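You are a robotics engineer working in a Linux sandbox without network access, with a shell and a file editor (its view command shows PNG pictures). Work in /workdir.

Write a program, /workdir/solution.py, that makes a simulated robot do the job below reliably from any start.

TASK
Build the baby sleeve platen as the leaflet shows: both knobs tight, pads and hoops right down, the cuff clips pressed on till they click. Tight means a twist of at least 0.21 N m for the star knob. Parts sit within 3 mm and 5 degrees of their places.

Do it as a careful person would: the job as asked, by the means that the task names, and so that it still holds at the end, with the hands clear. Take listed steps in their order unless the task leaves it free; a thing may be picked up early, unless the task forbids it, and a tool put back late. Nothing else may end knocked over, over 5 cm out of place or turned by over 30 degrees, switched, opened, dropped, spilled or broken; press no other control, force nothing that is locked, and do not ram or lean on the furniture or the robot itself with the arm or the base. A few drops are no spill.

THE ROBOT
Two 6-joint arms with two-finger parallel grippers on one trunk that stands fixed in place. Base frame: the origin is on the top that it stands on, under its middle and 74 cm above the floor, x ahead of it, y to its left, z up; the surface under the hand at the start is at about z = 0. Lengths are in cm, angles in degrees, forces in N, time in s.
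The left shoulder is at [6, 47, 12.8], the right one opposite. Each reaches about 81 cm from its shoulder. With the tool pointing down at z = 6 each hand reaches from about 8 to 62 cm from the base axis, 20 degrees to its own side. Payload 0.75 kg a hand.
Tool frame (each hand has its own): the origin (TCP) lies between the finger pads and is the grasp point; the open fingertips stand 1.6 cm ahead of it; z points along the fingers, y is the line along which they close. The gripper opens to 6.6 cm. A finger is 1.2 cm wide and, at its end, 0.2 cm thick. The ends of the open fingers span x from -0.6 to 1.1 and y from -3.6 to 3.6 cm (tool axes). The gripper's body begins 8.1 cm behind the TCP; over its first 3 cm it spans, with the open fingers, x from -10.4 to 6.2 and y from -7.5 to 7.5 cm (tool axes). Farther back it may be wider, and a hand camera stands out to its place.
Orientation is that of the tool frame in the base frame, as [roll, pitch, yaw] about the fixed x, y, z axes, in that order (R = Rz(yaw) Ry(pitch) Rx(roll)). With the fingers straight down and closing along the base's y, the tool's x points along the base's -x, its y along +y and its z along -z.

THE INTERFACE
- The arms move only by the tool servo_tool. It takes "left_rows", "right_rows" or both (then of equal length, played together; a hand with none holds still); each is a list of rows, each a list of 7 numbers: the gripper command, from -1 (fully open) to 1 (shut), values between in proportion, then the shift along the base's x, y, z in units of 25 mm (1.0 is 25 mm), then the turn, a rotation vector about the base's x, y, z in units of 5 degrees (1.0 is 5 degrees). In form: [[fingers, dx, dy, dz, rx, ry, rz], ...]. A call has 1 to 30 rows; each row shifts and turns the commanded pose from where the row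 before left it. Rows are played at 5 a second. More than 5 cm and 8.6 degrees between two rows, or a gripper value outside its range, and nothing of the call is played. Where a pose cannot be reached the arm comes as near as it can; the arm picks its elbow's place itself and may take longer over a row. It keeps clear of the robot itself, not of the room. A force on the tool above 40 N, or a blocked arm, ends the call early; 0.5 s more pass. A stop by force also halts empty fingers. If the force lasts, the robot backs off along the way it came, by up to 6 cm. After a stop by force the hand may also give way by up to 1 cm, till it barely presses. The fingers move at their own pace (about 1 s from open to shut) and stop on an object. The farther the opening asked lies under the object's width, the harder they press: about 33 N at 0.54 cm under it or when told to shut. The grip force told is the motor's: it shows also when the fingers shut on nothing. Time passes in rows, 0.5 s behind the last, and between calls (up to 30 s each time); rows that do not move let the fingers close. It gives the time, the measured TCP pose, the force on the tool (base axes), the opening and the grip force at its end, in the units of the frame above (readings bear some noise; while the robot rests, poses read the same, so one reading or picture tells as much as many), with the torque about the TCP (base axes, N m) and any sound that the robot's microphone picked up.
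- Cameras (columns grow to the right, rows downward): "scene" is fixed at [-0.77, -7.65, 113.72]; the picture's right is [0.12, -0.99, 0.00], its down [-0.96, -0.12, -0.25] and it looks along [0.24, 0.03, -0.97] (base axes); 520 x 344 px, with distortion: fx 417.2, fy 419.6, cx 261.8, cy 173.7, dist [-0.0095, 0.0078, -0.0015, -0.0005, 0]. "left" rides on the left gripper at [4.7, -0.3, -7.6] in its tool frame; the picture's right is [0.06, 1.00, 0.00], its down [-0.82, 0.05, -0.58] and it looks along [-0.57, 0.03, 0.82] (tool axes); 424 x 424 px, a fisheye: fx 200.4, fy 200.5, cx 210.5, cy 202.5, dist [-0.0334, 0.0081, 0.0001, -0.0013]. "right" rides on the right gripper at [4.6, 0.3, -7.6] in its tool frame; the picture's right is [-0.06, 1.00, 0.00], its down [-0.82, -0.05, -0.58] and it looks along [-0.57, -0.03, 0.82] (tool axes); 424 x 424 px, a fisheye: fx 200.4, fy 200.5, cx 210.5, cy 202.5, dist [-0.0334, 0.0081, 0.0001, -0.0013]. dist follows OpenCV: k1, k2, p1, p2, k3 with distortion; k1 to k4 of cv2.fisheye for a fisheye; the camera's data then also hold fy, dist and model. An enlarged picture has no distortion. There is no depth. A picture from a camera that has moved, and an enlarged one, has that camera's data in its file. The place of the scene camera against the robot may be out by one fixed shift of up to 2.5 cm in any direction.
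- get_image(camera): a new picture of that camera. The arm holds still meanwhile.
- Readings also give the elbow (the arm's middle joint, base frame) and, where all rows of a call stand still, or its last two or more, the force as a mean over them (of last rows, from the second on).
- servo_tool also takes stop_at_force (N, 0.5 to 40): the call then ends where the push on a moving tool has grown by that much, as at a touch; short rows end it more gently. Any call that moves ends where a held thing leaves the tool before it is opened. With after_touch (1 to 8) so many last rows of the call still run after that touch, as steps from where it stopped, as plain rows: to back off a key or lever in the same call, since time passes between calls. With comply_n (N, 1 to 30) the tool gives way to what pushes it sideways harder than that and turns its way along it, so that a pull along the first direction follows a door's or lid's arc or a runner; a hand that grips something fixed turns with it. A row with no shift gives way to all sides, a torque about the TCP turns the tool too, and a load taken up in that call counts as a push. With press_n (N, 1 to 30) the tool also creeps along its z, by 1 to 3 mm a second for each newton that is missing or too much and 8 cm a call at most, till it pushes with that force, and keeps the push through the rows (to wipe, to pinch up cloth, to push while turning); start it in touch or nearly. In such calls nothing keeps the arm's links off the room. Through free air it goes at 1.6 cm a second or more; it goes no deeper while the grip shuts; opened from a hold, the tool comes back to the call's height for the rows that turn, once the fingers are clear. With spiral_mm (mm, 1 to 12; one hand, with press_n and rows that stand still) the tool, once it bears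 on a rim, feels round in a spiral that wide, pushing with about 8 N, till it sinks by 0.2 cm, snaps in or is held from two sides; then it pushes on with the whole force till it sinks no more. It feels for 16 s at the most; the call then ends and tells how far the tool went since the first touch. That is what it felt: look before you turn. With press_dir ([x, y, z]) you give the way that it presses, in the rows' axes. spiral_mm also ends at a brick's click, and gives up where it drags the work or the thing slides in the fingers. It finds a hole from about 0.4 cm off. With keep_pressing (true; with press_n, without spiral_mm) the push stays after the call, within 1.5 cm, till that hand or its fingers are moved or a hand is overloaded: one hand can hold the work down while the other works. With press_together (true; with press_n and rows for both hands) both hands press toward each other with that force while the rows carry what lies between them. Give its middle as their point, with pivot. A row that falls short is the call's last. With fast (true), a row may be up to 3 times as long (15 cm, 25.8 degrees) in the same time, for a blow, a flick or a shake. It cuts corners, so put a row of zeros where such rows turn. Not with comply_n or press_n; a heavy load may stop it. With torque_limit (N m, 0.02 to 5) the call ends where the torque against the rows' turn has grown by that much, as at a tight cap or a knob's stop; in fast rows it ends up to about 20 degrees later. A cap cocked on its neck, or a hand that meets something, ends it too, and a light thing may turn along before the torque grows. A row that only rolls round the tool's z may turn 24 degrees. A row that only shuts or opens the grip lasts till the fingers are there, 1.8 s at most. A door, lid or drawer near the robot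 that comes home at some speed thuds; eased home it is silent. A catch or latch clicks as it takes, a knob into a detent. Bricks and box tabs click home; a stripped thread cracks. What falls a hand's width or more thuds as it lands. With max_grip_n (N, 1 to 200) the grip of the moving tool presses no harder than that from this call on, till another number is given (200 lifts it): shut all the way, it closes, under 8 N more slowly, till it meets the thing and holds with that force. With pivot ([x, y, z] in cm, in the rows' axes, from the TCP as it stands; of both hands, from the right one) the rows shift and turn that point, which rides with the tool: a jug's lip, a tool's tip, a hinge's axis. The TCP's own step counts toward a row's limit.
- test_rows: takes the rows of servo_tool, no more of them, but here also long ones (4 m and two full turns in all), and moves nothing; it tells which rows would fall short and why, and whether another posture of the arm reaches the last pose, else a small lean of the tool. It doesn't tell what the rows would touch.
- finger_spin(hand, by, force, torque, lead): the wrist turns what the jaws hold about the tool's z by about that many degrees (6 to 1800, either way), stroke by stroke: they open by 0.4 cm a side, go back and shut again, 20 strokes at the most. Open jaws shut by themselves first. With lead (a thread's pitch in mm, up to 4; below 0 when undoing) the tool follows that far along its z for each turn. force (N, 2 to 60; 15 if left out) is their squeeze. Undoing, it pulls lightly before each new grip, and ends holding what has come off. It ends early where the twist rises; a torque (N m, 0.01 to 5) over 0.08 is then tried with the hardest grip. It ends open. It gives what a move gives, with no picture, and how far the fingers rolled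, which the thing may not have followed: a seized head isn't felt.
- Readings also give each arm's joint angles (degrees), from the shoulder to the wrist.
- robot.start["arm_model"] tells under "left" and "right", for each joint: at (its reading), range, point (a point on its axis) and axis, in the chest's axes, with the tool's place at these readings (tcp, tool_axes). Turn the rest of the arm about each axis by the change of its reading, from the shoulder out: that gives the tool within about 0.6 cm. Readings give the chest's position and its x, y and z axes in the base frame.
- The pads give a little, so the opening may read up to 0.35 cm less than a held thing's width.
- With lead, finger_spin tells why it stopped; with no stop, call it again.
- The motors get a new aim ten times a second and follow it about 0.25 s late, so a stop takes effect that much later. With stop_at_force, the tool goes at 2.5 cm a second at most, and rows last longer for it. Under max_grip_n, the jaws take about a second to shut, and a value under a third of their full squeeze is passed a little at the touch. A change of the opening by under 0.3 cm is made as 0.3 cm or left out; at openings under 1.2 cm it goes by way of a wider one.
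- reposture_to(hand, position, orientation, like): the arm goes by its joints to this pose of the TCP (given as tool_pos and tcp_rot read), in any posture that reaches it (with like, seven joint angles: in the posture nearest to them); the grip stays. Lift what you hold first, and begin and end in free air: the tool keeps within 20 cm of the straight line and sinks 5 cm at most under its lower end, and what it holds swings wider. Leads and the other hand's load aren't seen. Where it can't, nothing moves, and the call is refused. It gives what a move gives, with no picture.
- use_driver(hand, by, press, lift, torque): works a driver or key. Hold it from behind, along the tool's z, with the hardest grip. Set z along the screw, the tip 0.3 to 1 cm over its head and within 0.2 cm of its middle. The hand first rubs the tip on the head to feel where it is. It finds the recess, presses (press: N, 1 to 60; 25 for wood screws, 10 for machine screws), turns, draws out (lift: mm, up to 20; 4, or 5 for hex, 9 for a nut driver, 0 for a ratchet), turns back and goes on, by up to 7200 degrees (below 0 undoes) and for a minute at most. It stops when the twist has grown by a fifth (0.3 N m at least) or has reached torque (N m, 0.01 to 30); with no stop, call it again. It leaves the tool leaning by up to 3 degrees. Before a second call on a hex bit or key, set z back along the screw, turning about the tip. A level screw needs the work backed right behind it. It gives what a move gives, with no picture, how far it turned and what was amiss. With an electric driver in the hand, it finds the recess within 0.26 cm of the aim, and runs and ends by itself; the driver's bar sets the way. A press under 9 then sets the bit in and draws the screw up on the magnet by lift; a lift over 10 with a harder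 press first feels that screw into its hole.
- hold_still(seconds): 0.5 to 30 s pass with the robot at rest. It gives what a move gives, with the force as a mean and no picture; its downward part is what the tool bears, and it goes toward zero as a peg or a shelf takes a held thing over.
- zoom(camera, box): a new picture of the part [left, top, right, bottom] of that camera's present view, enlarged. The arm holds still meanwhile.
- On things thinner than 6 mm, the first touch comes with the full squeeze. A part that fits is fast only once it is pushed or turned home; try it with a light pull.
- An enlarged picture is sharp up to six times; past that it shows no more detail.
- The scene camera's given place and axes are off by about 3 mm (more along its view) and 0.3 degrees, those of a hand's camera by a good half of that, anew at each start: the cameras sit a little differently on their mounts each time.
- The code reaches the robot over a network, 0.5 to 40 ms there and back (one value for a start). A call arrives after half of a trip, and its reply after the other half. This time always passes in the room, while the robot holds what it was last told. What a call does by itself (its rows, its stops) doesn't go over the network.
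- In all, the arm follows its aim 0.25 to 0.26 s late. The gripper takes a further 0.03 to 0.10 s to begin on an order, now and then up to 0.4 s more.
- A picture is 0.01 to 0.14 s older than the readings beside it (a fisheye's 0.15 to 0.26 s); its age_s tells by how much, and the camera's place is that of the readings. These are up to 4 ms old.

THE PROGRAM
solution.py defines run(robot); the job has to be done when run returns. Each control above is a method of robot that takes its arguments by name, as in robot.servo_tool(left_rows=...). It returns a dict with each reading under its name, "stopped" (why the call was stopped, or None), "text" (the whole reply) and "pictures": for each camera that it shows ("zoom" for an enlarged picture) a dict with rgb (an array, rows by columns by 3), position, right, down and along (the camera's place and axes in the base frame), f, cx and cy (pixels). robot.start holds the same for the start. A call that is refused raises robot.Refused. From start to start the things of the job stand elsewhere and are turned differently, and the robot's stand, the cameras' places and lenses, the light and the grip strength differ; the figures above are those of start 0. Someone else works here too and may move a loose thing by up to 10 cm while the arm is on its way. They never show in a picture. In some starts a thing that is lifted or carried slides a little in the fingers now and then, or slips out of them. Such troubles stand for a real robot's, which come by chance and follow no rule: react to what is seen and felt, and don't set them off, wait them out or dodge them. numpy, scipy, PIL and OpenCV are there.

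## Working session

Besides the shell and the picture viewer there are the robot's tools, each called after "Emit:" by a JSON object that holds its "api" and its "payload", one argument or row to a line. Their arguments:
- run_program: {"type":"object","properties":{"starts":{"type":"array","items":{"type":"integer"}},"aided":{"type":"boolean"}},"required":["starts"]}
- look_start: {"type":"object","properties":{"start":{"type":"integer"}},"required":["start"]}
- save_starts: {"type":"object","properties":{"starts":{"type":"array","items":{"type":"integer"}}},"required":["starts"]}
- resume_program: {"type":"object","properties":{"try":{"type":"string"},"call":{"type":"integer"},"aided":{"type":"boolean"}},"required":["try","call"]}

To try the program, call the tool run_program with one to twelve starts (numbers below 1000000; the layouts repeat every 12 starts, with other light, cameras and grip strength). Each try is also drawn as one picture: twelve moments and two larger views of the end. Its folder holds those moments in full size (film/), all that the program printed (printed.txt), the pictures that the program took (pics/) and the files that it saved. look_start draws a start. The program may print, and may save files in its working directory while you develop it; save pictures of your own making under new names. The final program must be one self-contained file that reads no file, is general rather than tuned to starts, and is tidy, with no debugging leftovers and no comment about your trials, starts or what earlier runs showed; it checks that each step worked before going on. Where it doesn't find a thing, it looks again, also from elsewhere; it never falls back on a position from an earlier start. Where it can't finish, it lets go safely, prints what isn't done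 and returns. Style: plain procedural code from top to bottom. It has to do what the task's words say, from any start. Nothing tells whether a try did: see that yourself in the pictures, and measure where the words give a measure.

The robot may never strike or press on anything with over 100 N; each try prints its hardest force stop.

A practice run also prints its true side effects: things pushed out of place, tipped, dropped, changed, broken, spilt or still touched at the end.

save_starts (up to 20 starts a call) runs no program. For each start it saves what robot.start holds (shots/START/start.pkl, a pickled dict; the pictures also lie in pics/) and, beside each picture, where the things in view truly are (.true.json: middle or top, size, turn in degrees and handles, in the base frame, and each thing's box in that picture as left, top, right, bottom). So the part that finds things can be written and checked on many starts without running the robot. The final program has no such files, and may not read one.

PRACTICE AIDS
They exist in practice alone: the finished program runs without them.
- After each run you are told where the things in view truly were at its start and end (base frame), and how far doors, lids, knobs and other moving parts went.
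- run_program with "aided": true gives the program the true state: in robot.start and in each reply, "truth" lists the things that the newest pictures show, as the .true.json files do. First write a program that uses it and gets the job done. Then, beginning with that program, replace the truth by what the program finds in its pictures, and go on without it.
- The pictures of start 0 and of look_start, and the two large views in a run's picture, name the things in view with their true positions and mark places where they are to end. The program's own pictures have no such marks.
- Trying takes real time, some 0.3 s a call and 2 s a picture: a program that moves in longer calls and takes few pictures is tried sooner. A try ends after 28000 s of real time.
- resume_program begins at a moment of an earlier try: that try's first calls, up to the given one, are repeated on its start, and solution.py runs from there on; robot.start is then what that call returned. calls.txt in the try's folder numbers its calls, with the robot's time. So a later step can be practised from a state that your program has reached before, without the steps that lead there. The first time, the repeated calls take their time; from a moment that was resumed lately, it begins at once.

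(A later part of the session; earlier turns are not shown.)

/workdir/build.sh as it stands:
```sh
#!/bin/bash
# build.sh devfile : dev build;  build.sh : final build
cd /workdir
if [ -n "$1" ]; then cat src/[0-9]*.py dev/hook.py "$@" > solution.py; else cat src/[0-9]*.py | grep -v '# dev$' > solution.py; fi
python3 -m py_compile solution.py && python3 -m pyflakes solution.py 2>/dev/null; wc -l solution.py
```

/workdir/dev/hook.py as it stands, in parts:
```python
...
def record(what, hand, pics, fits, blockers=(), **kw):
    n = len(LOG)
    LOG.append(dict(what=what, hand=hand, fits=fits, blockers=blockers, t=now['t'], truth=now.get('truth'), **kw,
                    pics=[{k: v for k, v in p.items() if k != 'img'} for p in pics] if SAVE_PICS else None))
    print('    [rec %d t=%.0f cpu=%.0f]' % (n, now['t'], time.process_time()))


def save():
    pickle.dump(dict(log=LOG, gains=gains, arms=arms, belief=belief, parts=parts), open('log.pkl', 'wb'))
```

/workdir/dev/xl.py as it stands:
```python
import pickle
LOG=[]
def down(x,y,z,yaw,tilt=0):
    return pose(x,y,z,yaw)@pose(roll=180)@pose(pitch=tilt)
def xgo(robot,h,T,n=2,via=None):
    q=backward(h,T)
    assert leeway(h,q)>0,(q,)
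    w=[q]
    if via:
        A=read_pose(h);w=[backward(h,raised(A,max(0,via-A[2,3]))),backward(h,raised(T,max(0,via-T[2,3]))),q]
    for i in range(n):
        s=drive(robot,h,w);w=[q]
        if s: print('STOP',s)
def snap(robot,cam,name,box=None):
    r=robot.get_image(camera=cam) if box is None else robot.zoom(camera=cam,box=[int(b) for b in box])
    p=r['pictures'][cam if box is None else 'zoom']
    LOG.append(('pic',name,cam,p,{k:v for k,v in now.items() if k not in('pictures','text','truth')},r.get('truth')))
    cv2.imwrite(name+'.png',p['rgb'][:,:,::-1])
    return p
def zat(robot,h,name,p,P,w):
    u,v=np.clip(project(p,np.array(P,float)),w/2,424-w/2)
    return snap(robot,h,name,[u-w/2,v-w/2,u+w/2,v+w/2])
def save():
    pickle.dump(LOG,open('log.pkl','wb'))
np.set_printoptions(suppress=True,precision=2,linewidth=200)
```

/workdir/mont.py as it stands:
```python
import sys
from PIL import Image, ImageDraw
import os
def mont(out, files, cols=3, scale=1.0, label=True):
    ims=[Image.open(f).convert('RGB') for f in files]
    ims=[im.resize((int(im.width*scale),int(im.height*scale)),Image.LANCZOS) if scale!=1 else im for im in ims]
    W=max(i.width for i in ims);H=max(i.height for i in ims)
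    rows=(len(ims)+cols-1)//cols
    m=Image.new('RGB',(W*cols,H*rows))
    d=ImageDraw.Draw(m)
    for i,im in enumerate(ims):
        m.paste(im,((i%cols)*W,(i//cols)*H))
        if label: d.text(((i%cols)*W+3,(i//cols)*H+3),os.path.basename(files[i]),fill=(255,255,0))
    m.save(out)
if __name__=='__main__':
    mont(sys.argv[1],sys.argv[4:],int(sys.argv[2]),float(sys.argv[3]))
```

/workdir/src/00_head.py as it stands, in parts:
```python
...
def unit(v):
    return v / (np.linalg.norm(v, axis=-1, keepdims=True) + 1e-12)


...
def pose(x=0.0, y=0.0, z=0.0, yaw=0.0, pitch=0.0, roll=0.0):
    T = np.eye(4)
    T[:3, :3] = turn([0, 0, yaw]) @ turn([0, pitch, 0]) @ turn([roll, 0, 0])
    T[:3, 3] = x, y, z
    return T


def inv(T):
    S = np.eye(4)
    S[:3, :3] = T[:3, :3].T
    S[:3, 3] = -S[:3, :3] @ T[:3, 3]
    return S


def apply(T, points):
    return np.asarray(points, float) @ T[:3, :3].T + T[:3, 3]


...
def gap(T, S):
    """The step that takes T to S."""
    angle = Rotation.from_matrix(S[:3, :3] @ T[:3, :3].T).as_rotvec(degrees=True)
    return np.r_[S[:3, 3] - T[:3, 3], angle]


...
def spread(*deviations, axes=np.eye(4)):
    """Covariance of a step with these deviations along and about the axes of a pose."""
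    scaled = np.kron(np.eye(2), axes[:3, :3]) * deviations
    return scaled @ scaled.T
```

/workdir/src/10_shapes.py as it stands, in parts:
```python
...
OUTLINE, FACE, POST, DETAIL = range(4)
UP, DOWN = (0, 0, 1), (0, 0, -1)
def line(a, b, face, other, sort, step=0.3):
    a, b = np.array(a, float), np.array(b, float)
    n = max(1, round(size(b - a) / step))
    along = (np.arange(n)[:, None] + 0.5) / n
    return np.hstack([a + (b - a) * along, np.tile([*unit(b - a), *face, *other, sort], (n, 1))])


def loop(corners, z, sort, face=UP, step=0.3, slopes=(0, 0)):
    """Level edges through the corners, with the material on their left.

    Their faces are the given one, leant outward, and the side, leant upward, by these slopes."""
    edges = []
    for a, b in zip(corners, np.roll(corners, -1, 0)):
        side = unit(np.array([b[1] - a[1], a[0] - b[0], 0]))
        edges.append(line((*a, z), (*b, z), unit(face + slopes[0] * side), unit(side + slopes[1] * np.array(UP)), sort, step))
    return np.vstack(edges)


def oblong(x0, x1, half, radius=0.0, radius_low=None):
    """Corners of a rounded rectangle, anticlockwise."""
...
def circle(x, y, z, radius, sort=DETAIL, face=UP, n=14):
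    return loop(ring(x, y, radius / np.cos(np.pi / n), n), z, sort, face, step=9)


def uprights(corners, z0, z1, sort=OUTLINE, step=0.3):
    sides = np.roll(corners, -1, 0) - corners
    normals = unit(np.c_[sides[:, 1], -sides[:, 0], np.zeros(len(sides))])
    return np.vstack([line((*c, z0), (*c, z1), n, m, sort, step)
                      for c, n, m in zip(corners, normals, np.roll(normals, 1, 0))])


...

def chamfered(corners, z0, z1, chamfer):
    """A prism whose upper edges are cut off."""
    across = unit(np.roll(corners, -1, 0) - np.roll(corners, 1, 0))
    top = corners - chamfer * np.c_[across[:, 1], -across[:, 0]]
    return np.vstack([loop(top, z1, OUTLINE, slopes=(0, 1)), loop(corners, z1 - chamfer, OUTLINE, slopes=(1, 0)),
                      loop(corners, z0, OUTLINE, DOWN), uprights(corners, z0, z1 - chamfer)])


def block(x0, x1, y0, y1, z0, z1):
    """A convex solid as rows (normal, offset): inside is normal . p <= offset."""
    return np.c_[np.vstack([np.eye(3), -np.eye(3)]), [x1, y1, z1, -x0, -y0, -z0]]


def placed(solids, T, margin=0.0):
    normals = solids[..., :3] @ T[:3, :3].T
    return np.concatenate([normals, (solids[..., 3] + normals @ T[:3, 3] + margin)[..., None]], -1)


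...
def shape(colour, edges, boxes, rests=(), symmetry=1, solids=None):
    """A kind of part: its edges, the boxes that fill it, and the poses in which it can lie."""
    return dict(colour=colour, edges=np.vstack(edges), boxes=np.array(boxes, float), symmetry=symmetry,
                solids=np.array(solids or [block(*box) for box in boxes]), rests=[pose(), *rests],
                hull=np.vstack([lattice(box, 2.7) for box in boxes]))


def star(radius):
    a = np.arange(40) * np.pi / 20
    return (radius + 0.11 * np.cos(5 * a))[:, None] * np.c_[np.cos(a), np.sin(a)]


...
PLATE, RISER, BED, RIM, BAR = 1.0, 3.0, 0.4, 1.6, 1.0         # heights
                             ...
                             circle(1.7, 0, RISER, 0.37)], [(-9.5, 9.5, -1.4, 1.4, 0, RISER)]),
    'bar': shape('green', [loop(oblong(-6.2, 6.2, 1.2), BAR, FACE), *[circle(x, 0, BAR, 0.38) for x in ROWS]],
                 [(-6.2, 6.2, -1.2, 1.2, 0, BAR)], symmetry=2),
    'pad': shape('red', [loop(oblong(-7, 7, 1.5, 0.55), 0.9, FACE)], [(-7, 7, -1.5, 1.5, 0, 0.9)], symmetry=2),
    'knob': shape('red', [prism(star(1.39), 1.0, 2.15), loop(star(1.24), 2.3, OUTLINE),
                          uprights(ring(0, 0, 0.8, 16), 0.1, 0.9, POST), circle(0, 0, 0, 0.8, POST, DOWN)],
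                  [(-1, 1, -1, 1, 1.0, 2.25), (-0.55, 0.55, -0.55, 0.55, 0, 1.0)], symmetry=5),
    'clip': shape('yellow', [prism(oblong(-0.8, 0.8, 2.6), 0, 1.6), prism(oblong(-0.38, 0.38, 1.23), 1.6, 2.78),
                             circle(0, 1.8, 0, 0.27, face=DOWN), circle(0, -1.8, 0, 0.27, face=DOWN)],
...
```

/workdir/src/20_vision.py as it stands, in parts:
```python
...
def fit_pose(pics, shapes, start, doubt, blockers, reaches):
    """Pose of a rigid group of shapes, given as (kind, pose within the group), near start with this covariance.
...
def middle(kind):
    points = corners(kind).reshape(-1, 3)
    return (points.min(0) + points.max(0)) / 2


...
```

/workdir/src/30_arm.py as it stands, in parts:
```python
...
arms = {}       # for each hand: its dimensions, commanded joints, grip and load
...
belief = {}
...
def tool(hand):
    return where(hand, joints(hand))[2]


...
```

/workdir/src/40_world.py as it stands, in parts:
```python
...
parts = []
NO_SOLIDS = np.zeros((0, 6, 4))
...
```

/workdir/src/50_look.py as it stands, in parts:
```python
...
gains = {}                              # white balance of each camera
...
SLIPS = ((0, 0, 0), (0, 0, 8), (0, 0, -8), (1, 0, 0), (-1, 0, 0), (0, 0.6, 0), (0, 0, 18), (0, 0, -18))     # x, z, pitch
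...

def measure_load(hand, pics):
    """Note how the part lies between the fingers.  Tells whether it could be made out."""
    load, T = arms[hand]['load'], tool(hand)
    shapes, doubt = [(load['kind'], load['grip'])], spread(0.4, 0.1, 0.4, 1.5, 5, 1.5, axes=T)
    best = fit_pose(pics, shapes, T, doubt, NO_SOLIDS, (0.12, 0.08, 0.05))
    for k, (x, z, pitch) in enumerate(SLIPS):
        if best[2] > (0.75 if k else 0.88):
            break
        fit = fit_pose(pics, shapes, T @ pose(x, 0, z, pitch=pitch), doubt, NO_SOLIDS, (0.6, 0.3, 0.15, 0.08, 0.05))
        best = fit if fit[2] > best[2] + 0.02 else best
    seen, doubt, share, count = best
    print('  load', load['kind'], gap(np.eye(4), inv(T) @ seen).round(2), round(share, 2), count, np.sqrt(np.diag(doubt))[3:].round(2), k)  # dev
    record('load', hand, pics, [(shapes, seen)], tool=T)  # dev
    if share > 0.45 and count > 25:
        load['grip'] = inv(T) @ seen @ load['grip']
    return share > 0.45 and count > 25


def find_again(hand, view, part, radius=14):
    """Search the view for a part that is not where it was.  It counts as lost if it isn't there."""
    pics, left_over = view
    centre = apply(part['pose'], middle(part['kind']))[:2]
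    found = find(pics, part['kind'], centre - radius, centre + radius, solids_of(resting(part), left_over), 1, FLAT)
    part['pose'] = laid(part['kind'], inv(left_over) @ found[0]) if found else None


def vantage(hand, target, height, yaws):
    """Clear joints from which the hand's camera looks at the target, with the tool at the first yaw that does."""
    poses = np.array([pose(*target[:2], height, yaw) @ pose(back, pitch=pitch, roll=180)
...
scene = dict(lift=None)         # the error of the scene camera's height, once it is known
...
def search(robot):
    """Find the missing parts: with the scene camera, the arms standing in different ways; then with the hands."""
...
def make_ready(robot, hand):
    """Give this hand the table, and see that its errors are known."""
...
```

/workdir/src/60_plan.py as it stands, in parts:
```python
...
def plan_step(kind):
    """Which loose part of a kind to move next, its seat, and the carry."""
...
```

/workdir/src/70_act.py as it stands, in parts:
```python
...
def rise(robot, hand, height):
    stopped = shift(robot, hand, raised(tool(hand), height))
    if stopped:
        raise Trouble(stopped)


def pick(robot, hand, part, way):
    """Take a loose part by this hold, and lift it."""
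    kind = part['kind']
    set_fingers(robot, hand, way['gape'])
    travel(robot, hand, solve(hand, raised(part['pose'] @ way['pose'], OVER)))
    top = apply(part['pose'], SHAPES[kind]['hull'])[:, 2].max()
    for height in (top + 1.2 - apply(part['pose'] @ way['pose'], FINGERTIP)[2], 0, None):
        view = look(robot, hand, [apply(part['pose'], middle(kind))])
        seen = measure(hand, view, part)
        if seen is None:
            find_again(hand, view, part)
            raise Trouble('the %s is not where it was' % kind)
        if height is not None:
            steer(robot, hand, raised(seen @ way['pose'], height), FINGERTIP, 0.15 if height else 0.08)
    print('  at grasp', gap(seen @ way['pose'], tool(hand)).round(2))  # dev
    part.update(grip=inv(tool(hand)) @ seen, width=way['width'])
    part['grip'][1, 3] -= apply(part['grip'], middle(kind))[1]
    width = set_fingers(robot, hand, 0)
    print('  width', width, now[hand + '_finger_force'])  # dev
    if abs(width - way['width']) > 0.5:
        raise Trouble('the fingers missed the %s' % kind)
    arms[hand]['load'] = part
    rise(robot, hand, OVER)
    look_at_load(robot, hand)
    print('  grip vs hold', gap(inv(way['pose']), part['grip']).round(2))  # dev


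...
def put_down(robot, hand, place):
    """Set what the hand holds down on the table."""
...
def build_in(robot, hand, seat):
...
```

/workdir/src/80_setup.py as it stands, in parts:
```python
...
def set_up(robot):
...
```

View /workdir/m.png

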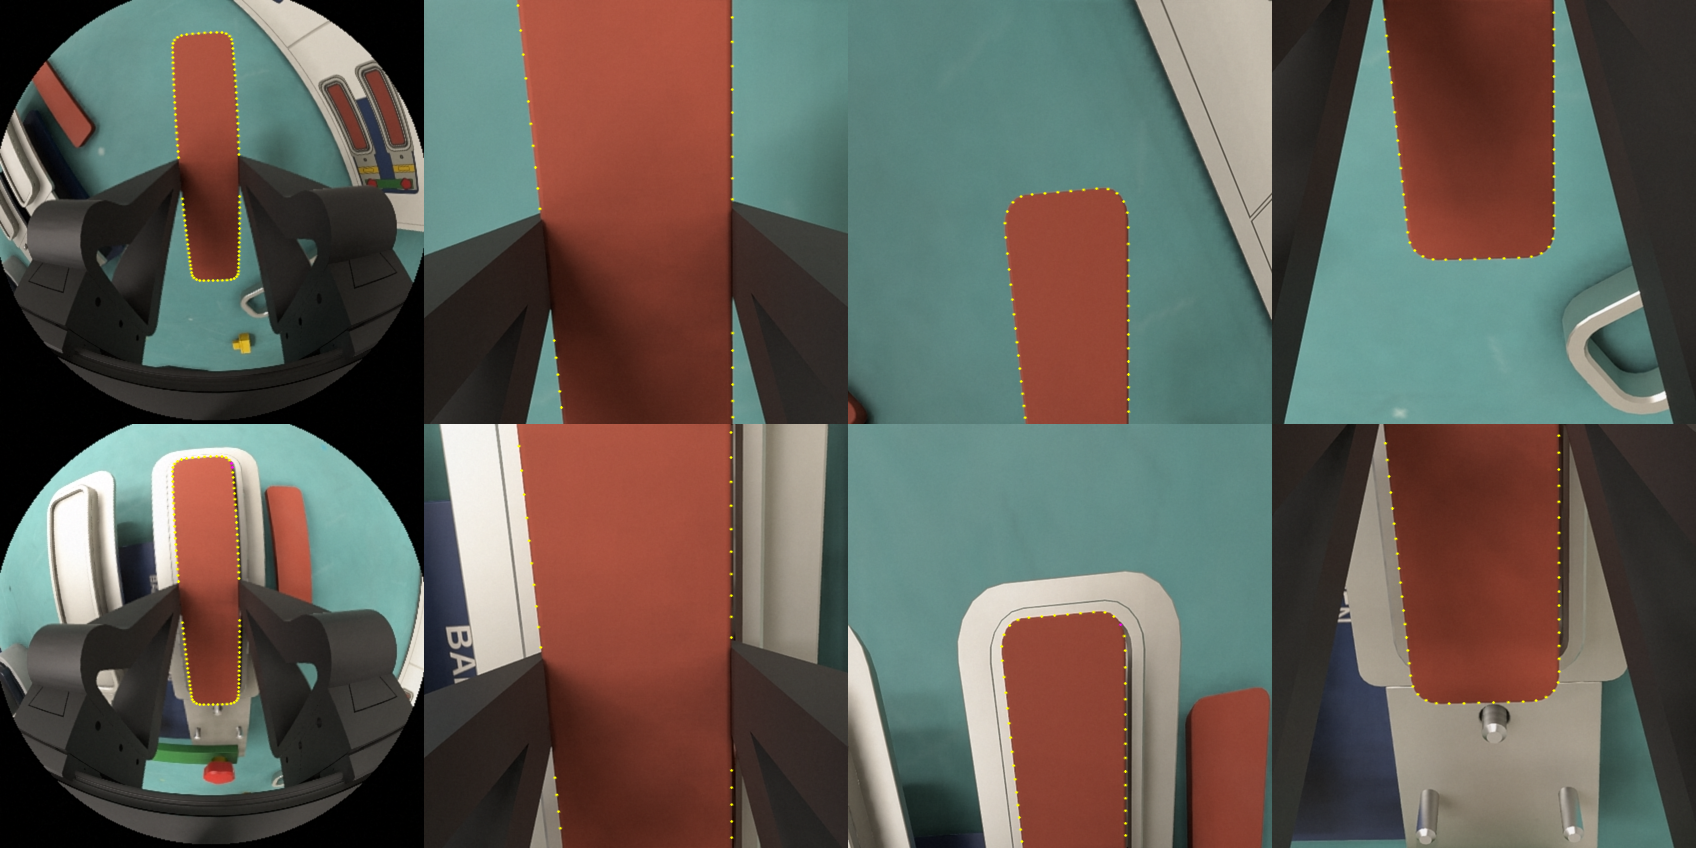

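```bash
cd /workdir; python3 - <<'E'
s=open('src/10_shapes.py').read()
old=s[s.index("def chamfered("):s.index("def block(")]
s=s.replace(old,'')
s=s.replace("""def loop(corners, z, sort, face=UP, step=0.3, slopes=(0, 0)):
    \"\"\"Level edges through the corners, with the material on their left.

    Their faces are the given one, leant outward, and the side, leant upward, by these slopes.\"\"\"
    edges = []
    for a, b in zip(corners, np.roll(corners, -1, 0)):
        side = unit(np.array([b[1] - a[1], a[0] - b[0], 0]))
        edges.append(line((*a, z), (*b, z), unit(face + slopes[0] * side), unit(side + slopes[1] * np.array(UP)), sort, step))
    return np.vstack(edges)
""","""def loop(corners, z, sort, face=UP, step=0.3, bevel=0.0):
    \"\"\"Level edges through the corners, with the material on their left; bevel leans their first face outward.\"\"\"
    edges = []
    for a, b in zip(corners, np.roll(corners, -1, 0)):
        side = unit(np.array([b[1] - a[1], a[0] - b[0], 0]))
        edges.append(line((*a, z), (*b, z), unit(face + bevel * side), side, sort, step))
    return np.vstack(edges)
""")
s=s.replace("(radius + 0.11 * np.cos(5 * a))","(radius + 0.1 * np.cos(5 * a))")
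old=s[s.index("    'knob': shape("):s.index("    'clip': shape(")]
new="""    'knob': shape('red', [loop(star(1.225), 2.3, DETAIL), loop(star(1.395), 2.08, OUTLINE, bevel=0.8),
                          loop(star(1.395), 1.03, OUTLINE, DOWN), uprights(star(1.395), 1.03, 2.08, step=0.4),
                          circle(0, 0, 0, 0.75, POST, DOWN)],
                  [(-1, 1, -1, 1, 1.0, 2.25), (-0.55, 0.55, -0.55, 0.55, 0, 1.0)], symmetry=5,
                  solids=[placed(block(-1.2, 1.2, -0.5, 0.5, 1.05, 2.15), pose(yaw=yaw)) for yaw in (0, 45, 90, 135)]),
"""
s=s.replace(old,new)
s=s.replace("oblong(-7, 7, 1.5, 0.55), 0.9","oblong(-7, 7, 1.49, 0.56), 0.9").replace("oblong(-6.2, 6.2, 1.2), BAR","oblong(-6.2, 6.2, 1.19), BAR")
open('src/10_shapes.py','w').write(s)

s=open('src/50_look.py').read()
old=s[s.index("def measure_load("):s.index("def find_again(")]
new='''def measure_load(hand, pics):
    """Note how the part lies between the fingers.  Tells whether it could be made out.

    It is taken to lie about as it was gripped, unless a slipped pose suits the pictures better."""
    load, T = arms[hand]['load'], tool(hand)
    squashed = np.diag([1, (now[hand + '_grip_width'] + 0.11) / 3 if load['kind'] == 'pad' else 1, 1, 1])
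    shapes = [(load['kind'], load['gripped'] @ squashed)]
    best = fit_pose(pics, shapes, T, spread(0.1, 0.06, 0.1, 1, 1, 1, axes=T), NO_SOLIDS, (0.15, 0.08, 0.05))
    slipped = False
    for k, (x, z, pitch) in enumerate(SLIPS):
        if best[2] > (0.75 if k else 0.9):
            break
        fit = fit_pose(pics, shapes, T @ pose(x, 0, z, pitch=pitch), spread(0.4, 0.1, 0.4, 1.5, 5, 1.5, axes=T), NO_SOLIDS,
                       (0.6, 0.3, 0.15, 0.08, 0.05))
        if fit[2] > best[2] + 0.04:
            best, slipped = fit, True
    seen, doubt, share, count = best
    print('  load', load['kind'], gap(np.eye(4), inv(T) @ seen).round(2), round(share, 2), count, slipped * 'SLIPPED')  # dev
    record('load', hand, pics, [(shapes, seen)], tool=T)  # dev
    if share < 0.45 or count < 25:
        return False
    load['grip'] = inv(T) @ seen @ load['gripped']
    if slipped:
        load['gripped'] = load['grip']
    return True


'''
s=s.replace(old,new)
open('src/50_look.py','w').write(s)
s=open('src/70_act.py').read()
s=s.replace("""    part.update(grip=inv(tool(hand)) @ seen, width=way['width'])
    part['grip'][1, 3] -= apply(part['grip'], middle(kind))[1]
""","""    grip = inv(tool(hand)) @ seen
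    grip[1, 3] -= apply(grip, middle(kind))[1]
    part.update(grip=grip, gripped=grip, width=way['width'])
""")
open('src/70_act.py','w').write(s)
E
cat >> dev/hook.py <<'E'


import copy, base64, zlib
CALLS = [0]
MARKS = []


class Counted:
    def __init__(self, robot):
        self.robot, self.start, self.Refused = robot, robot.start, robot.Refused

    def __getattr__(self, name):
        def call(**kw):
            CALLS[0] += 1
            return getattr(self.robot, name)(**kw)
        return call


def checkpoint(name, **extra):
    A = {h: dict(a, lens={k: (v.shape if k == 'rgb' else v) for k, v in a['lens'].items()}) for h, a in arms.items()}
    MARKS.append((name, CALLS[0], pickle.dumps(dict(arms=A, belief=belief, parts=parts, gains=gains, scene=scene, extra=extra, calls=CALLS[0],
                                                    now={k: v for k, v in now.items() if k != 'pictures'}))))
    print('  MARK', len(MARKS) - 1, name, 'call', CALLS[0])


def restore(robot):
    D = pickle.loads(zlib.decompress(base64.b64decode(STATE)))
    now.update(D['now']); now.update(robot.start)
    for a in D['arms'].values():
        a['lens']['rgb'] = np.zeros(a['lens']['rgb'], np.uint8)
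    arms.update(D['arms']); belief.update(D['belief']); parts[:] = D['parts']; gains.update(D['gains']); scene.update(D['scene'])
    CALLS[0] = D['calls']
    return D['extra']


def show(*hands):
    print('   NOW', [l for l in now['text'].split('\n') if not l.startswith(('left_', 'right_', 'chest', 't:'))], *[(now[h + '_wrist_force'], now[h + '_ft_torque'], now[h + '_grip_width']) for h in hands])
E
sed -i 's/pickle.dump(dict(log=LOG, gains/pickle.dump(dict(marks=MARKS, log=LOG, gains/' dev/hook.py
cat > dev/mark.py <<'E'
# mark.py RUN N -> dev/state.py
import sys,glob,pickle,base64,zlib
D=pickle.load(open(glob.glob(f'/workdir/runs/{sys.argv[1]}*/log.pkl')[0],'rb'))
if len(sys.argv)<3: print([(k,m[0],m[1]) for k,m in enumerate(D['marks'])])
else:
    m=D['marks'][int(sys.argv[2])];open('/workdir/dev/state.py','w').write('\nSTATE = %r\n'%base64.b64encode(zlib.compress(m[2])).decode());print(m[:2])
E
cat > dev/e13.py <<'E'

def screw_down(robot, hand, seen):
    checkpoint('screw', hand=hand, seen=seen)
    raise KeyError

def run(robot):
    robot = Counted(robot)
    set_up(robot)
    try:
        for kind in ('riser', 'riser', 'bed', 'bed', 'bar', 'pad', 'hoop', 'knob'):
            for attempt in range(4):
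                try:
                    search(robot)
                    checkpoint(kind)
                    part, plan = plan_step(kind)
                    cost, hand, way, target, final = plan
                    print('PLAN', kind, hand, final, gap(np.eye(4), way['pose']).round(1), target[:3, 3])
                    make_ready(robot, hand)
                    pick(robot, hand, part, way)
                    checkpoint(kind + ' held', hand=hand, target=target)
                    if final:
                        build_in(robot, hand, target)
                        break
                    put_down(robot, hand, target)
                except Trouble as trouble:
                    print('TROUBLE', trouble)
                    if arms[hand]['load']: return
                    rise(robot, hand, 5)
    except KeyError:
        pass
    finally:
        save()
E
./build.sh dev/e13.py
```

```text
1721 solution.py
```

Emit:
{"api": "run_program", "payload": {
  "starts": [5]
}}

```text
start 5: the program ran to its end; ended at 219 s after 276 calls; force stops 0; side effects: none; picture: runs/023_start5/film.png
truly, at the start (base frame, cm): platen base middle [25.5, 1.7, 3.2], turned -90.0 degrees; bed riser middle [30.7, 29.5, 1.5], turned -100.0 degrees; sleeve bed middle [12.8, 26.9, 0.8], turned 57.0 degrees; bed pad middle [36.5, 8.6, 0.5], turned -89.0 degrees; small hoop middle [49.6, 29.8, 0.7], turned 84.0 degrees; bed riser middle [29.6, -20.3, 1.5], turned -96.0 degrees; sleeve bed middle [20.0, -24.3, 0.8], turned -92.0 degrees; bed pad middle [45.2, -7.7, 0.5], turned 55.0 degrees; small hoop middle [45.2, -26.1, 0.7], turned 179.0 degrees; bridge bar middle [45.6, 8.9, 0.5], turned -29.0 degrees; cuff clip middle [23.2, 50.2, 0.8], turned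 -135.0 degrees; star knob middle [33.2, 43.9, 1.2], turned -3.0 degrees; cuff clip middle [30.7, -34.4, 0.8], turned 153.0 degrees; star knob middle [39.1, -39.4, 1.2], turned 10.0 degrees; leaflet middle [65.8, -4.2, 13.3], turned -92.0 degrees
truly, at the end (base frame, cm): platen base middle [25.5, 1.7, 3.2], turned -90.0 degrees; bed riser middle [21.0, 1.4, 2.5], turned -90.0 degrees; sleeve bed middle [21.1, 5.0, 4.8], turned -90.0 degrees; bed pad middle [36.5, 8.6, 0.5], turned -89.0 degrees; small hoop middle [49.6, 29.8, 0.7], turned 84.0 degrees; bed riser middle [30.1, 1.5, 2.5], turned -90.0 degrees; sleeve bed middle [19.5, -24.7, 0.8], turned -91.0 degrees; bed pad middle [45.2, -7.7, 0.5], turned 55.0 degrees; small hoop middle [45.2, -26.1, 0.7], turned 179.0 degrees; bridge bar middle [45.6, 8.9, 0.5], turned -29.0 degrees; cuff clip middle [23.2, 50.2, 0.8], turned -135.0 degrees; star knob middle [33.2, 43.9, 1.2], turned -3.0 degrees; cuff clip middle [30.7, -34.4, 0.8], turned 153.0 degrees; star knob middle [39.1, -39.4, 1.2], turned 10.0 degrees
.03 0.03 0.14 0.13 0.11]
    steered [ 0.11 -0.07 -0.1 ] [ 0.  -0.2  0.2]
  load bed [ 0.   -0.   -0.06 -0.42 -0.1   0.1 ] 0.91 666 
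    [rec 62 t=189 cpu=18]
    [rec 63 t=189 cpu=18]
  support [ 0.03 -0.05 -0.   -0.05  0.07 -0.11] 0.98 46 [0.04 0.04 0.04 0.18 0.17 0.16]
    steered [-0.03  0.04 -0.14] [0.4 0.1 0.1]
    lower [ 0.01  0.06  0.31 -0.34 -0.07 -0.08] [-0.1, 0.8, -2.5] None
    lower [ 0.07 -0.    0.01 -0.14 -0.05 -0.09] [-0.7, 2.0, -2.4] None
  load bed [ 0.02 -0.01 -0.07 -0.71 -1.41  0.13] 0.92 679 SLIPPED
    [rec 64 t=195 cpu=19]
  state [[0.04, 0.05, 1.92], [0.04, 0.07, 1.76]] [ 0.3 -1.4 -0.1]
    lower [ 0.03  0.07  0.49  0.21  0.1  -0.12] [-0.4, 3.3, -3.8] None
    lower [ 0.07  0.02  0.06 -0.37 -0.24 -0.16] [-0.3, 0.2, -2.0] None
  load bed [-0.    0.    0.   -0.03 -0.03 -0.01] 0.87 638 
    [rec 65 t=198 cpu=19]
  state [[-0.0, 0.05, 0.15], [-0.0, 0.06, 0.1]] [ 0.3 -0.4 -0.2]
  orient left [-0.09 -0.11  0.05  0.63 -0.1   0.39] 0.9 731 sd [0.01 0.01 0.02 0.09 0.06 0.04]
    [rec 66 t=203 cpu=19]
    surprise 5.5
    [rec 67 t=203 cpu=19]
  support [ 0.04 -0.05 -0.04 -0.03  0.02  0.33] 0.74 200 [0.02 0.02 0.03 0.08 0.2  0.14]
    [rec 68 t=203 cpu=19]
  inspect bed 0.88 762
  state [[0.12, -0.08, 0.01], [0.12, -0.05, 0.04]] [ 0.2  0.3 -0.3]
  MARK 6 bed call 260
  plan bed False [4.5] 0
PLAN bed right True [  -0.2   -0.     2.2   -0.  -165.    -0. ] [-3.35  4.5   4.  ]
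  travel left [  0. -20. 100.   0. 100.   0.] ways 1 room 4.4 2.5
  travel right [ 53. -19. 136.   9.  52. 138.] ways 1 room 4.3 2.5
  orient right [-0.01 -0.08  0.03  0.18  0.2   0.3 ] 0.85 509 sd [0.01 0.02 0.02 0.14 0.16 0.04]
    [rec 69 t=211 cpu=19]
    surprise 1.3
  measure bed [ 0.02  0.02  0.01 -0.11  0.36  0.16] 0.94 574
    [rec 70 t=211 cpu=19]
    steered [0.01 0.1  0.1 ] [ 0.2 -0.3  0.2]
  orient right [-0.04 -0.1  -0.06  0.39 -0.01 -0.28] 0.92 366 sd [0.   0.02 0.01 0.1  0.25 0.03]
    [rec 71 t=214 cpu=19]
    surprise 2.0
  measure bed [ 0.01 -0.02  0.01  0.07 -0.19  0.01] 0.95 503
    [rec 72 t=214 cpu=19]
    steered [-0.05  0.04 -0.05] [-0.  -0.2  0.2]
  orient right [ 0.02  0.09  0.2   0.65 -0.22  0.26] 0.91 324 sd [0.   0.02 0.01 0.09 0.22 0.03]
    [rec 73 t=216 cpu=19]
    surprise 5.1
  measure bed [ 0.01  0.16  0.03 -0.23 -0.15  0.03] 0.86 393
    [rec 74 t=216 cpu=19]
  at grasp [-0.02  0.    0.16  0.62 -0.42  0.66]
  width 3.97 32.7
TROUBLE stopped in row 6 (right hand): the held thing left the tool; the commanded pose is now the measured one
```

```bash
cd /workdir; python3 - <<'E'
import json,glob
for k in range(12):
    T={}
    for f in glob.glob(f'shots/{k}/pics/*.true.json'):
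        for t in json.load(open(f))['things']: T[(t['name'],tuple(t['centre']))]=t
    print(k,'; '.join('%s %.0f,%.0f/%d%s'%(t['name'].split()[-1],*t['centre'][:2],t['yaw'],'' if t['name']!='cuff clip' else '^' if t['tilt']<10 else '') for _,t in sorted(T.items(),key=lambda x:x[0][0].split()[-1])))
E
python3 mont.py m.png 4 0.85 shots/{0,1,2,3,4,5,6,7,8,9,10,11}/pics/000_scene.png; ls dev; sed -n 1,40p dev/p4.py
```

```text
0 bar 43,-18/-180; base 20,-2/94; bed 18,26/-81; bed 23,-34/-85; clip 35,42/-172; clip 39,-48/-112; hoop 44,31/171; hoop 39,-36/175; knob 46,46/-146; knob 45,-48/-3; pad 44,3/-171; pad 35,-16/-100; riser 28,26/-87; riser 2,-27/-70; shirt 36,90/-90
1 bar 46,1/163; base 20,7/40; bed 11,29/175; bed 11,-26/122; clip 21,50/50; clip 28,-35/79; hoop 43,33/-129; hoop 41,-23/93; knob 42,48/-125; leaflet 63,10/-90; pad 39,15/-90; pad 37,-3/-91; riser 30,34/-103; riser 28,-18/-66
2 bar 44,-2/4; base 24,-4/-88; bed 15,25/57; bed 23,-34/-102; clip 33,39/-116^; clip 34,-42/95; hoop 47,16/-86; hoop 52,-38/-166; knob 44,36/16; knob 41,-55/36; leaflet 67,-3/-90; pad 37,1/-92; pad 43,-21/-125; riser 29,20/-87; riser 4,-25/-106
3 bar 49,5/173; base 23,2/-7; bed 18,30/-103; bed 8,-22/109; clip 29,40/53; clip 22,-46/156; hoop 40,28/-99; hoop 43,-26/-12; knob 33,47/-167; knob 41,-37/0; leaflet 66,-7/-92; pad 41,2/-67; pad 52,-11/92; riser 32,22/-91; riser 28,-28/-82
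4 bar 38,16/-178; base 23,5/-86; bed 3,23/114; bed 9,-28/-52; clip 25,48/64; clip 25,-42/157; hoop 29,35/-102; hoop 36,-21/-91; knob 42,47/174; knob 60,-28/-18; leaflet 65,4/-92; pad 49,12/-97; pad 46,-15/86; riser 46,33/-106; riser 29,-23/-85
5 bar 46,9/-29; base 26,2/-90; bed 13,27/57; bed 20,-24/-92; clip 23,50/-135; clip 31,-34/153; hoop 50,30/84; hoop 45,-26/179; knob 33,44/-3; knob 39,-39/10; leaflet 66,-4/-92; pad 36,9/-89; pad 45,-8/55; riser 31,30/-100; riser 30,-20/-96
6 bar 42,-9/-116; base 21,-6/2; bed 11,30/156; bed 12,-30/175; clip 32,44/17; clip 28,-40/-71; hoop 46,25/170; hoop 39,-32/68; knob 33,32/-65; knob 35,-45/59; pad 39,8/-84; pad 45,-17/7; riser 23,9/-152; riser 30,-27/-90; shirt 36,90/-90
7 bar 45,-7/-22; base 20,2/122; bed 23,32/-93; bed 14,-27/-51; clip 47,51/-61; clip 28,-41/177; hoop 39,34/-146; hoop 33,-23/-91; knob 34,49/-142; knob 46,-41/158; leaflet 61,2/-90; pad 43,14/-87; pad 36,-5/-90; riser 7,26/112; riser 44,-26/-83
8 bar 45,4/20; base 26,4/-87; bed 8,29/-130; bed 12,-24/116; clip 28,40/-53; clip 35,-41/-43; hoop 39,33/-94; hoop 55,-25/-54; knob 58,36/55; knob 27,-42/5; leaflet 63,7/-87; pad 28,26/-98; pad 38,-2/-90; riser 48,22/-82; riser 28,-20/-63
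9 bar 45,-6/78; base 24,-0/-87; bed 8,29/19; bed 7,-22/-107; clip 35,24/42; clip 27,-47/-32; hoop 44,19/92; hoop 40,-28/-112; knob 25,36/129; knob 46,-50/-47; leaflet 66,-2/-93; pad 37,9/-85; pad 45,-12/6; riser 9,5/-92; riser 26,-29/-78
10 bar 43,-17/-5; base 26,-1/-94; bed 24,29/-92; bed 4,-23/75; clip 35,37/172; clip 39,-52/-38; hoop 51,31/107; hoop 46,-35/-122; knob 37,27/-173; knob 22,-42/179; pad 46,9/120; pad 38,-12/-90; riser 9,19/88; riser 19,-25/-71; shirt 36,90/-90
11 bar 47,5/-141; base 17,3/108; bed 20,32/-99; bed 50,-41/-97; clip 43,47/-92; clip 14,-36/34; hoop 42,30/-145; hoop 31,-25/-88; knob 32,43/140; knob 38,-50/32; leaflet 66,5/-89; pad 32,2/-86; pad 38,-7/-90; riser 30,29/-84; riser 45,-15/-76
_all.py
b_knob.py
b_pad.py
b_pad2.py
baseT.pkl
bedT.pkl
bundle.py
c0.py
e1.py
e10.py
e11.py
e12.py
e13.py
e2.py
e3.py
e4.py
e5.py
e6.py
e7.py
e8.py
explib.py
g_base.py
g_fing.py
g_fing2.py
g_parts.py
geo0.py
gl.py
hook.py
k0.py
mark.py
ov0.py
p1.py
p2.py
p3.py
p4.py
t1.py
t2.py
t3.py
t4.py
t_find.py
t_stud0.png
t_stud1.png
v.py
xl.py
from gl import *
now.update(pickle.load(open('shots/0/start.pkl','rb')))
for h in HANDS: set_up_arm(h)
exec(open('dev/xl.py').read())
h='right';T0=down(28,-3,12,200);q0=backward(h,T0)
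for r in ('014','015'):
    d=pickle.load(open(f'runs/{r}_start0/D.pkl','rb'))
    X=np.array([gap(T0,T) for T in forward(h,q0+d[:,6:])]);X[:,:3]=X[:,:3]@turn([0,0,q0[0]])*10;X[:,3:]=X[:,3:]@turn([0,0,q0[0]])
    print(r,'cart',np.diff(X,2,axis=0).std(0)/6**.5,'joint',np.diff(d[:,6:],2,axis=0).std(0)/6**.5)
    print(np.corrcoef(np.diff(d[:,6:],2,axis=0).T))
print(X[40:64].T)
```

View /workdir/m.png

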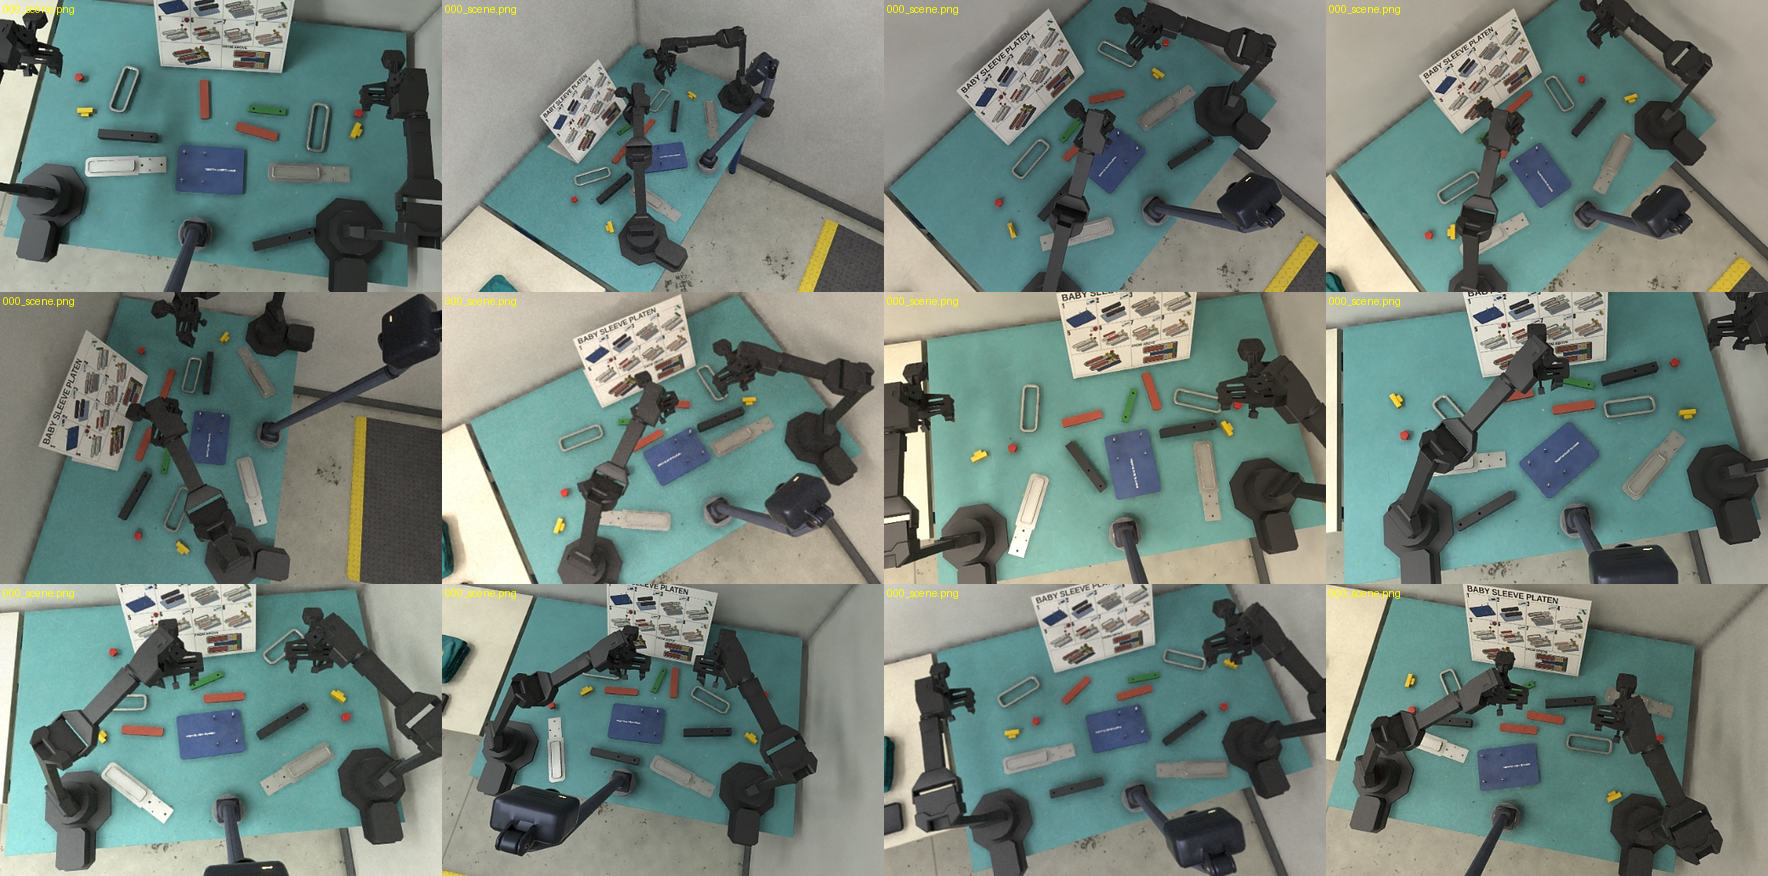

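```bash
cd /workdir; grep -l -e reposture -e test_rows dev/*.py; grep -h -e "robot's body" -e reposture runs/*/printed.txt | cut -c1-330 | sort | uniq -c | sort -rn | head -20; cat dev/e12.py | head -40
```

```text
dev/e3.py
      1 right 45 82 [12.3 -2.4  4. ]  the arm would meet the robot's body; short by 6.3 cm and 9.0 degree
      1 right 24 95 [  3.9 -23.1   4. ] short: row 1 (row 1: the arm would meet the robot's body; short by 8.4 cm and 13.0 degrees; no clear posture reaches the last pose from here; it does with the tool turned by [-3.0, 30.0, 1.0] degrees about the base axes)
      1 right 24 90 [  6. -23.  30.]  the arm would meet the robot's body; short by 5.6 cm and 13.0 degre
      1 right 24 90 [  6. -23.   4.] short: row 1 (row 1: the arm would meet the robot's body; short by 6.2 cm and 9.0 degrees; no clear posture reaches the last pose from here; it does with the tool turned by [0.0, 30.0, 1.0] degrees about the base axes)
      1 right 24 90 [  6. -23.   4.]  the arm would meet the robot's body; short by 6.6 cm and 13.0 degre
      1 right 24 85 [  8.1 -23.1   4. ] short: row 1 (row 1: the arm would meet the robot's body; short by 4.0 cm and 5.0 degrees; no clear posture reaches the last pose from here; it does with the tool turned by [1.0, 15.0, 0.0] degrees about the base axes)
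      1 right 24 80 [ 10.2 -23.4   4. ] short: row 1 (row 1: the arm would meet the robot's body; short by 1.7 cm and 2.0 degrees; no clear posture reaches the last pose from here; it does with the tool turned by [-9.0, 12.0, 0.0] degrees about the base axes)
      1 right 24 120 [ -6.  -26.2   4. ] short: row 1 (row 1: the arm would meet the robot's body; short by 18.1 cm and 34.0 degrees; no clear posture reaches the last pose from here)
      1 right 24 110 [ -2.2 -24.4   4. ] short: row 1 (row 1: the arm would meet the robot's body; short by 14.6 cm and 26.0 degrees; no clear posture reaches the last pose from here)
      1 right 24 100 [  1.8 -23.4   4. ] short: row 1 (row 1: the arm would meet the robot's body; short by 10.6 cm and 17.0 degrees; no clear posture reaches the last pose from here; it does with the tool turned by [17.0, 25.0, 1.0] degrees about the base axes)
      1 right 24 -90 [  6. -71.  10.]  the arm would meet the robot's body; short by 12.5 cm and 31.0 degr
      1 left hand would fall short: row 2 (row 2: the arm would meet the robot's body; short by 11.9 cm and 0.0 degrees; no clear posture reaches the last pose from here)
      1 left hand would fall short: row 2 (row 2: the arm would meet the robot's body; short by 0.5 cm and 0.0 degrees; no clear posture reaches the last pose from here; it does with the tool turned by [-1.0, 15.0, 0.0] degrees about the base axes)
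      1 left 45 82 [12.3  2.4  4. ] the arm would meet the robot's body; short by 6.5 cm and 9.0 degrees
      1 left 24 95 [ 3.9 23.1  4. ] hort: row 1 (row 1: the arm would meet the robot's body; short by 8.2 cm and 13.0 degrees; no clear posture reaches the last pose from here; it does with the tool turned by [3.0, 30.0, -1.0] degrees about the base axes)
      1 left 24 90 [ 6. 23. 30.] the arm would meet the robot's body; short by 5.7 cm and 14.0 degree
      1 left 24 90 [ 6. 23.  4.] the arm would meet the robot's body; short by 6.6 cm and 13.0 degree
      1 left 24 90 [ 6. 23.  4.] hort: row 1 (row 1: the arm would meet the robot's body; short by 6.1 cm and 9.0 degrees; no clear posture reaches the last pose from here; it does with the tool turned by [0.0, 30.0, -1.0] degrees about the base axes)
      1 left 24 85 [ 8.1 23.1  4. ] hort: row 1 (row 1: the arm would meet the robot's body; short by 4.0 cm and 5.0 degrees; no clear posture reaches the last pose from here; it does with the tool turned by [-1.0, 15.0, 0.0] degrees about the base axes)
      1 left 24 80 [10.2 23.4  4. ] hort: row 1 (row 1: the arm would meet the robot's body; short by 1.5 cm and 2.0 degrees; no clear posture reaches the last pose from here; it does with the tool turned by [-2.0, 15.0, 0.0] degrees about the base axes)
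SAVE_PICS = False
def run(robot):
    set_up(robot)
    out = []
    try:
        search(robot)
        for hand in HANDS:
            make_ready(robot, hand)
            base = the('base')
            q0 = vantage(hand, base['pose'][:3, 3], 12, arms[hand]['side'] * (60 + np.array([0, 25, -25])))
            travel(robot, hand, q0)
            look(robot, hand)
            origin = pose(*tool(hand)[:2, 3])
            group = [(p['kind'], inv(origin) @ p['pose']) for p in resting() if p['kind'] != 'leaflet' and size(p['pose'][:2, 3] - origin[:2, 3]) < 28]
            pics = photograph(robot, hand)
            group = [(k, inv(origin) @ fit_pose(pics, [(k, pose())], origin @ S, FLAT)[0]) for k, S in group]
            for j in range(6):
                for d in (1.5, .5, -.3, -.3, -.5, -1.5, .3, .3, .5):
                    q = arms[hand]['aim'].copy(); q[j] += d * (1.6 if j < 3 else 1)
                    play(robot, hand, [q], rest=2)
                    pics = photograph(robot, hand)
                    seen, _, share, n = fit_pose(pics, group, origin, (1, 1, 1, 3, 3, 3), (), (.6, .3, .15, .08))
                    true = origin @ inv(seen) @ tool(hand)
                    qt = solve(hand, true)
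                    out.append((hand, j, joints(hand), qt))
                    print(hand, j, d, (joints(hand) - q0).round(2), (qt - joints(hand)).round(2), round(share, 2))
    finally:
        pickle.dump(out, open('out.pkl', 'wb'))
```

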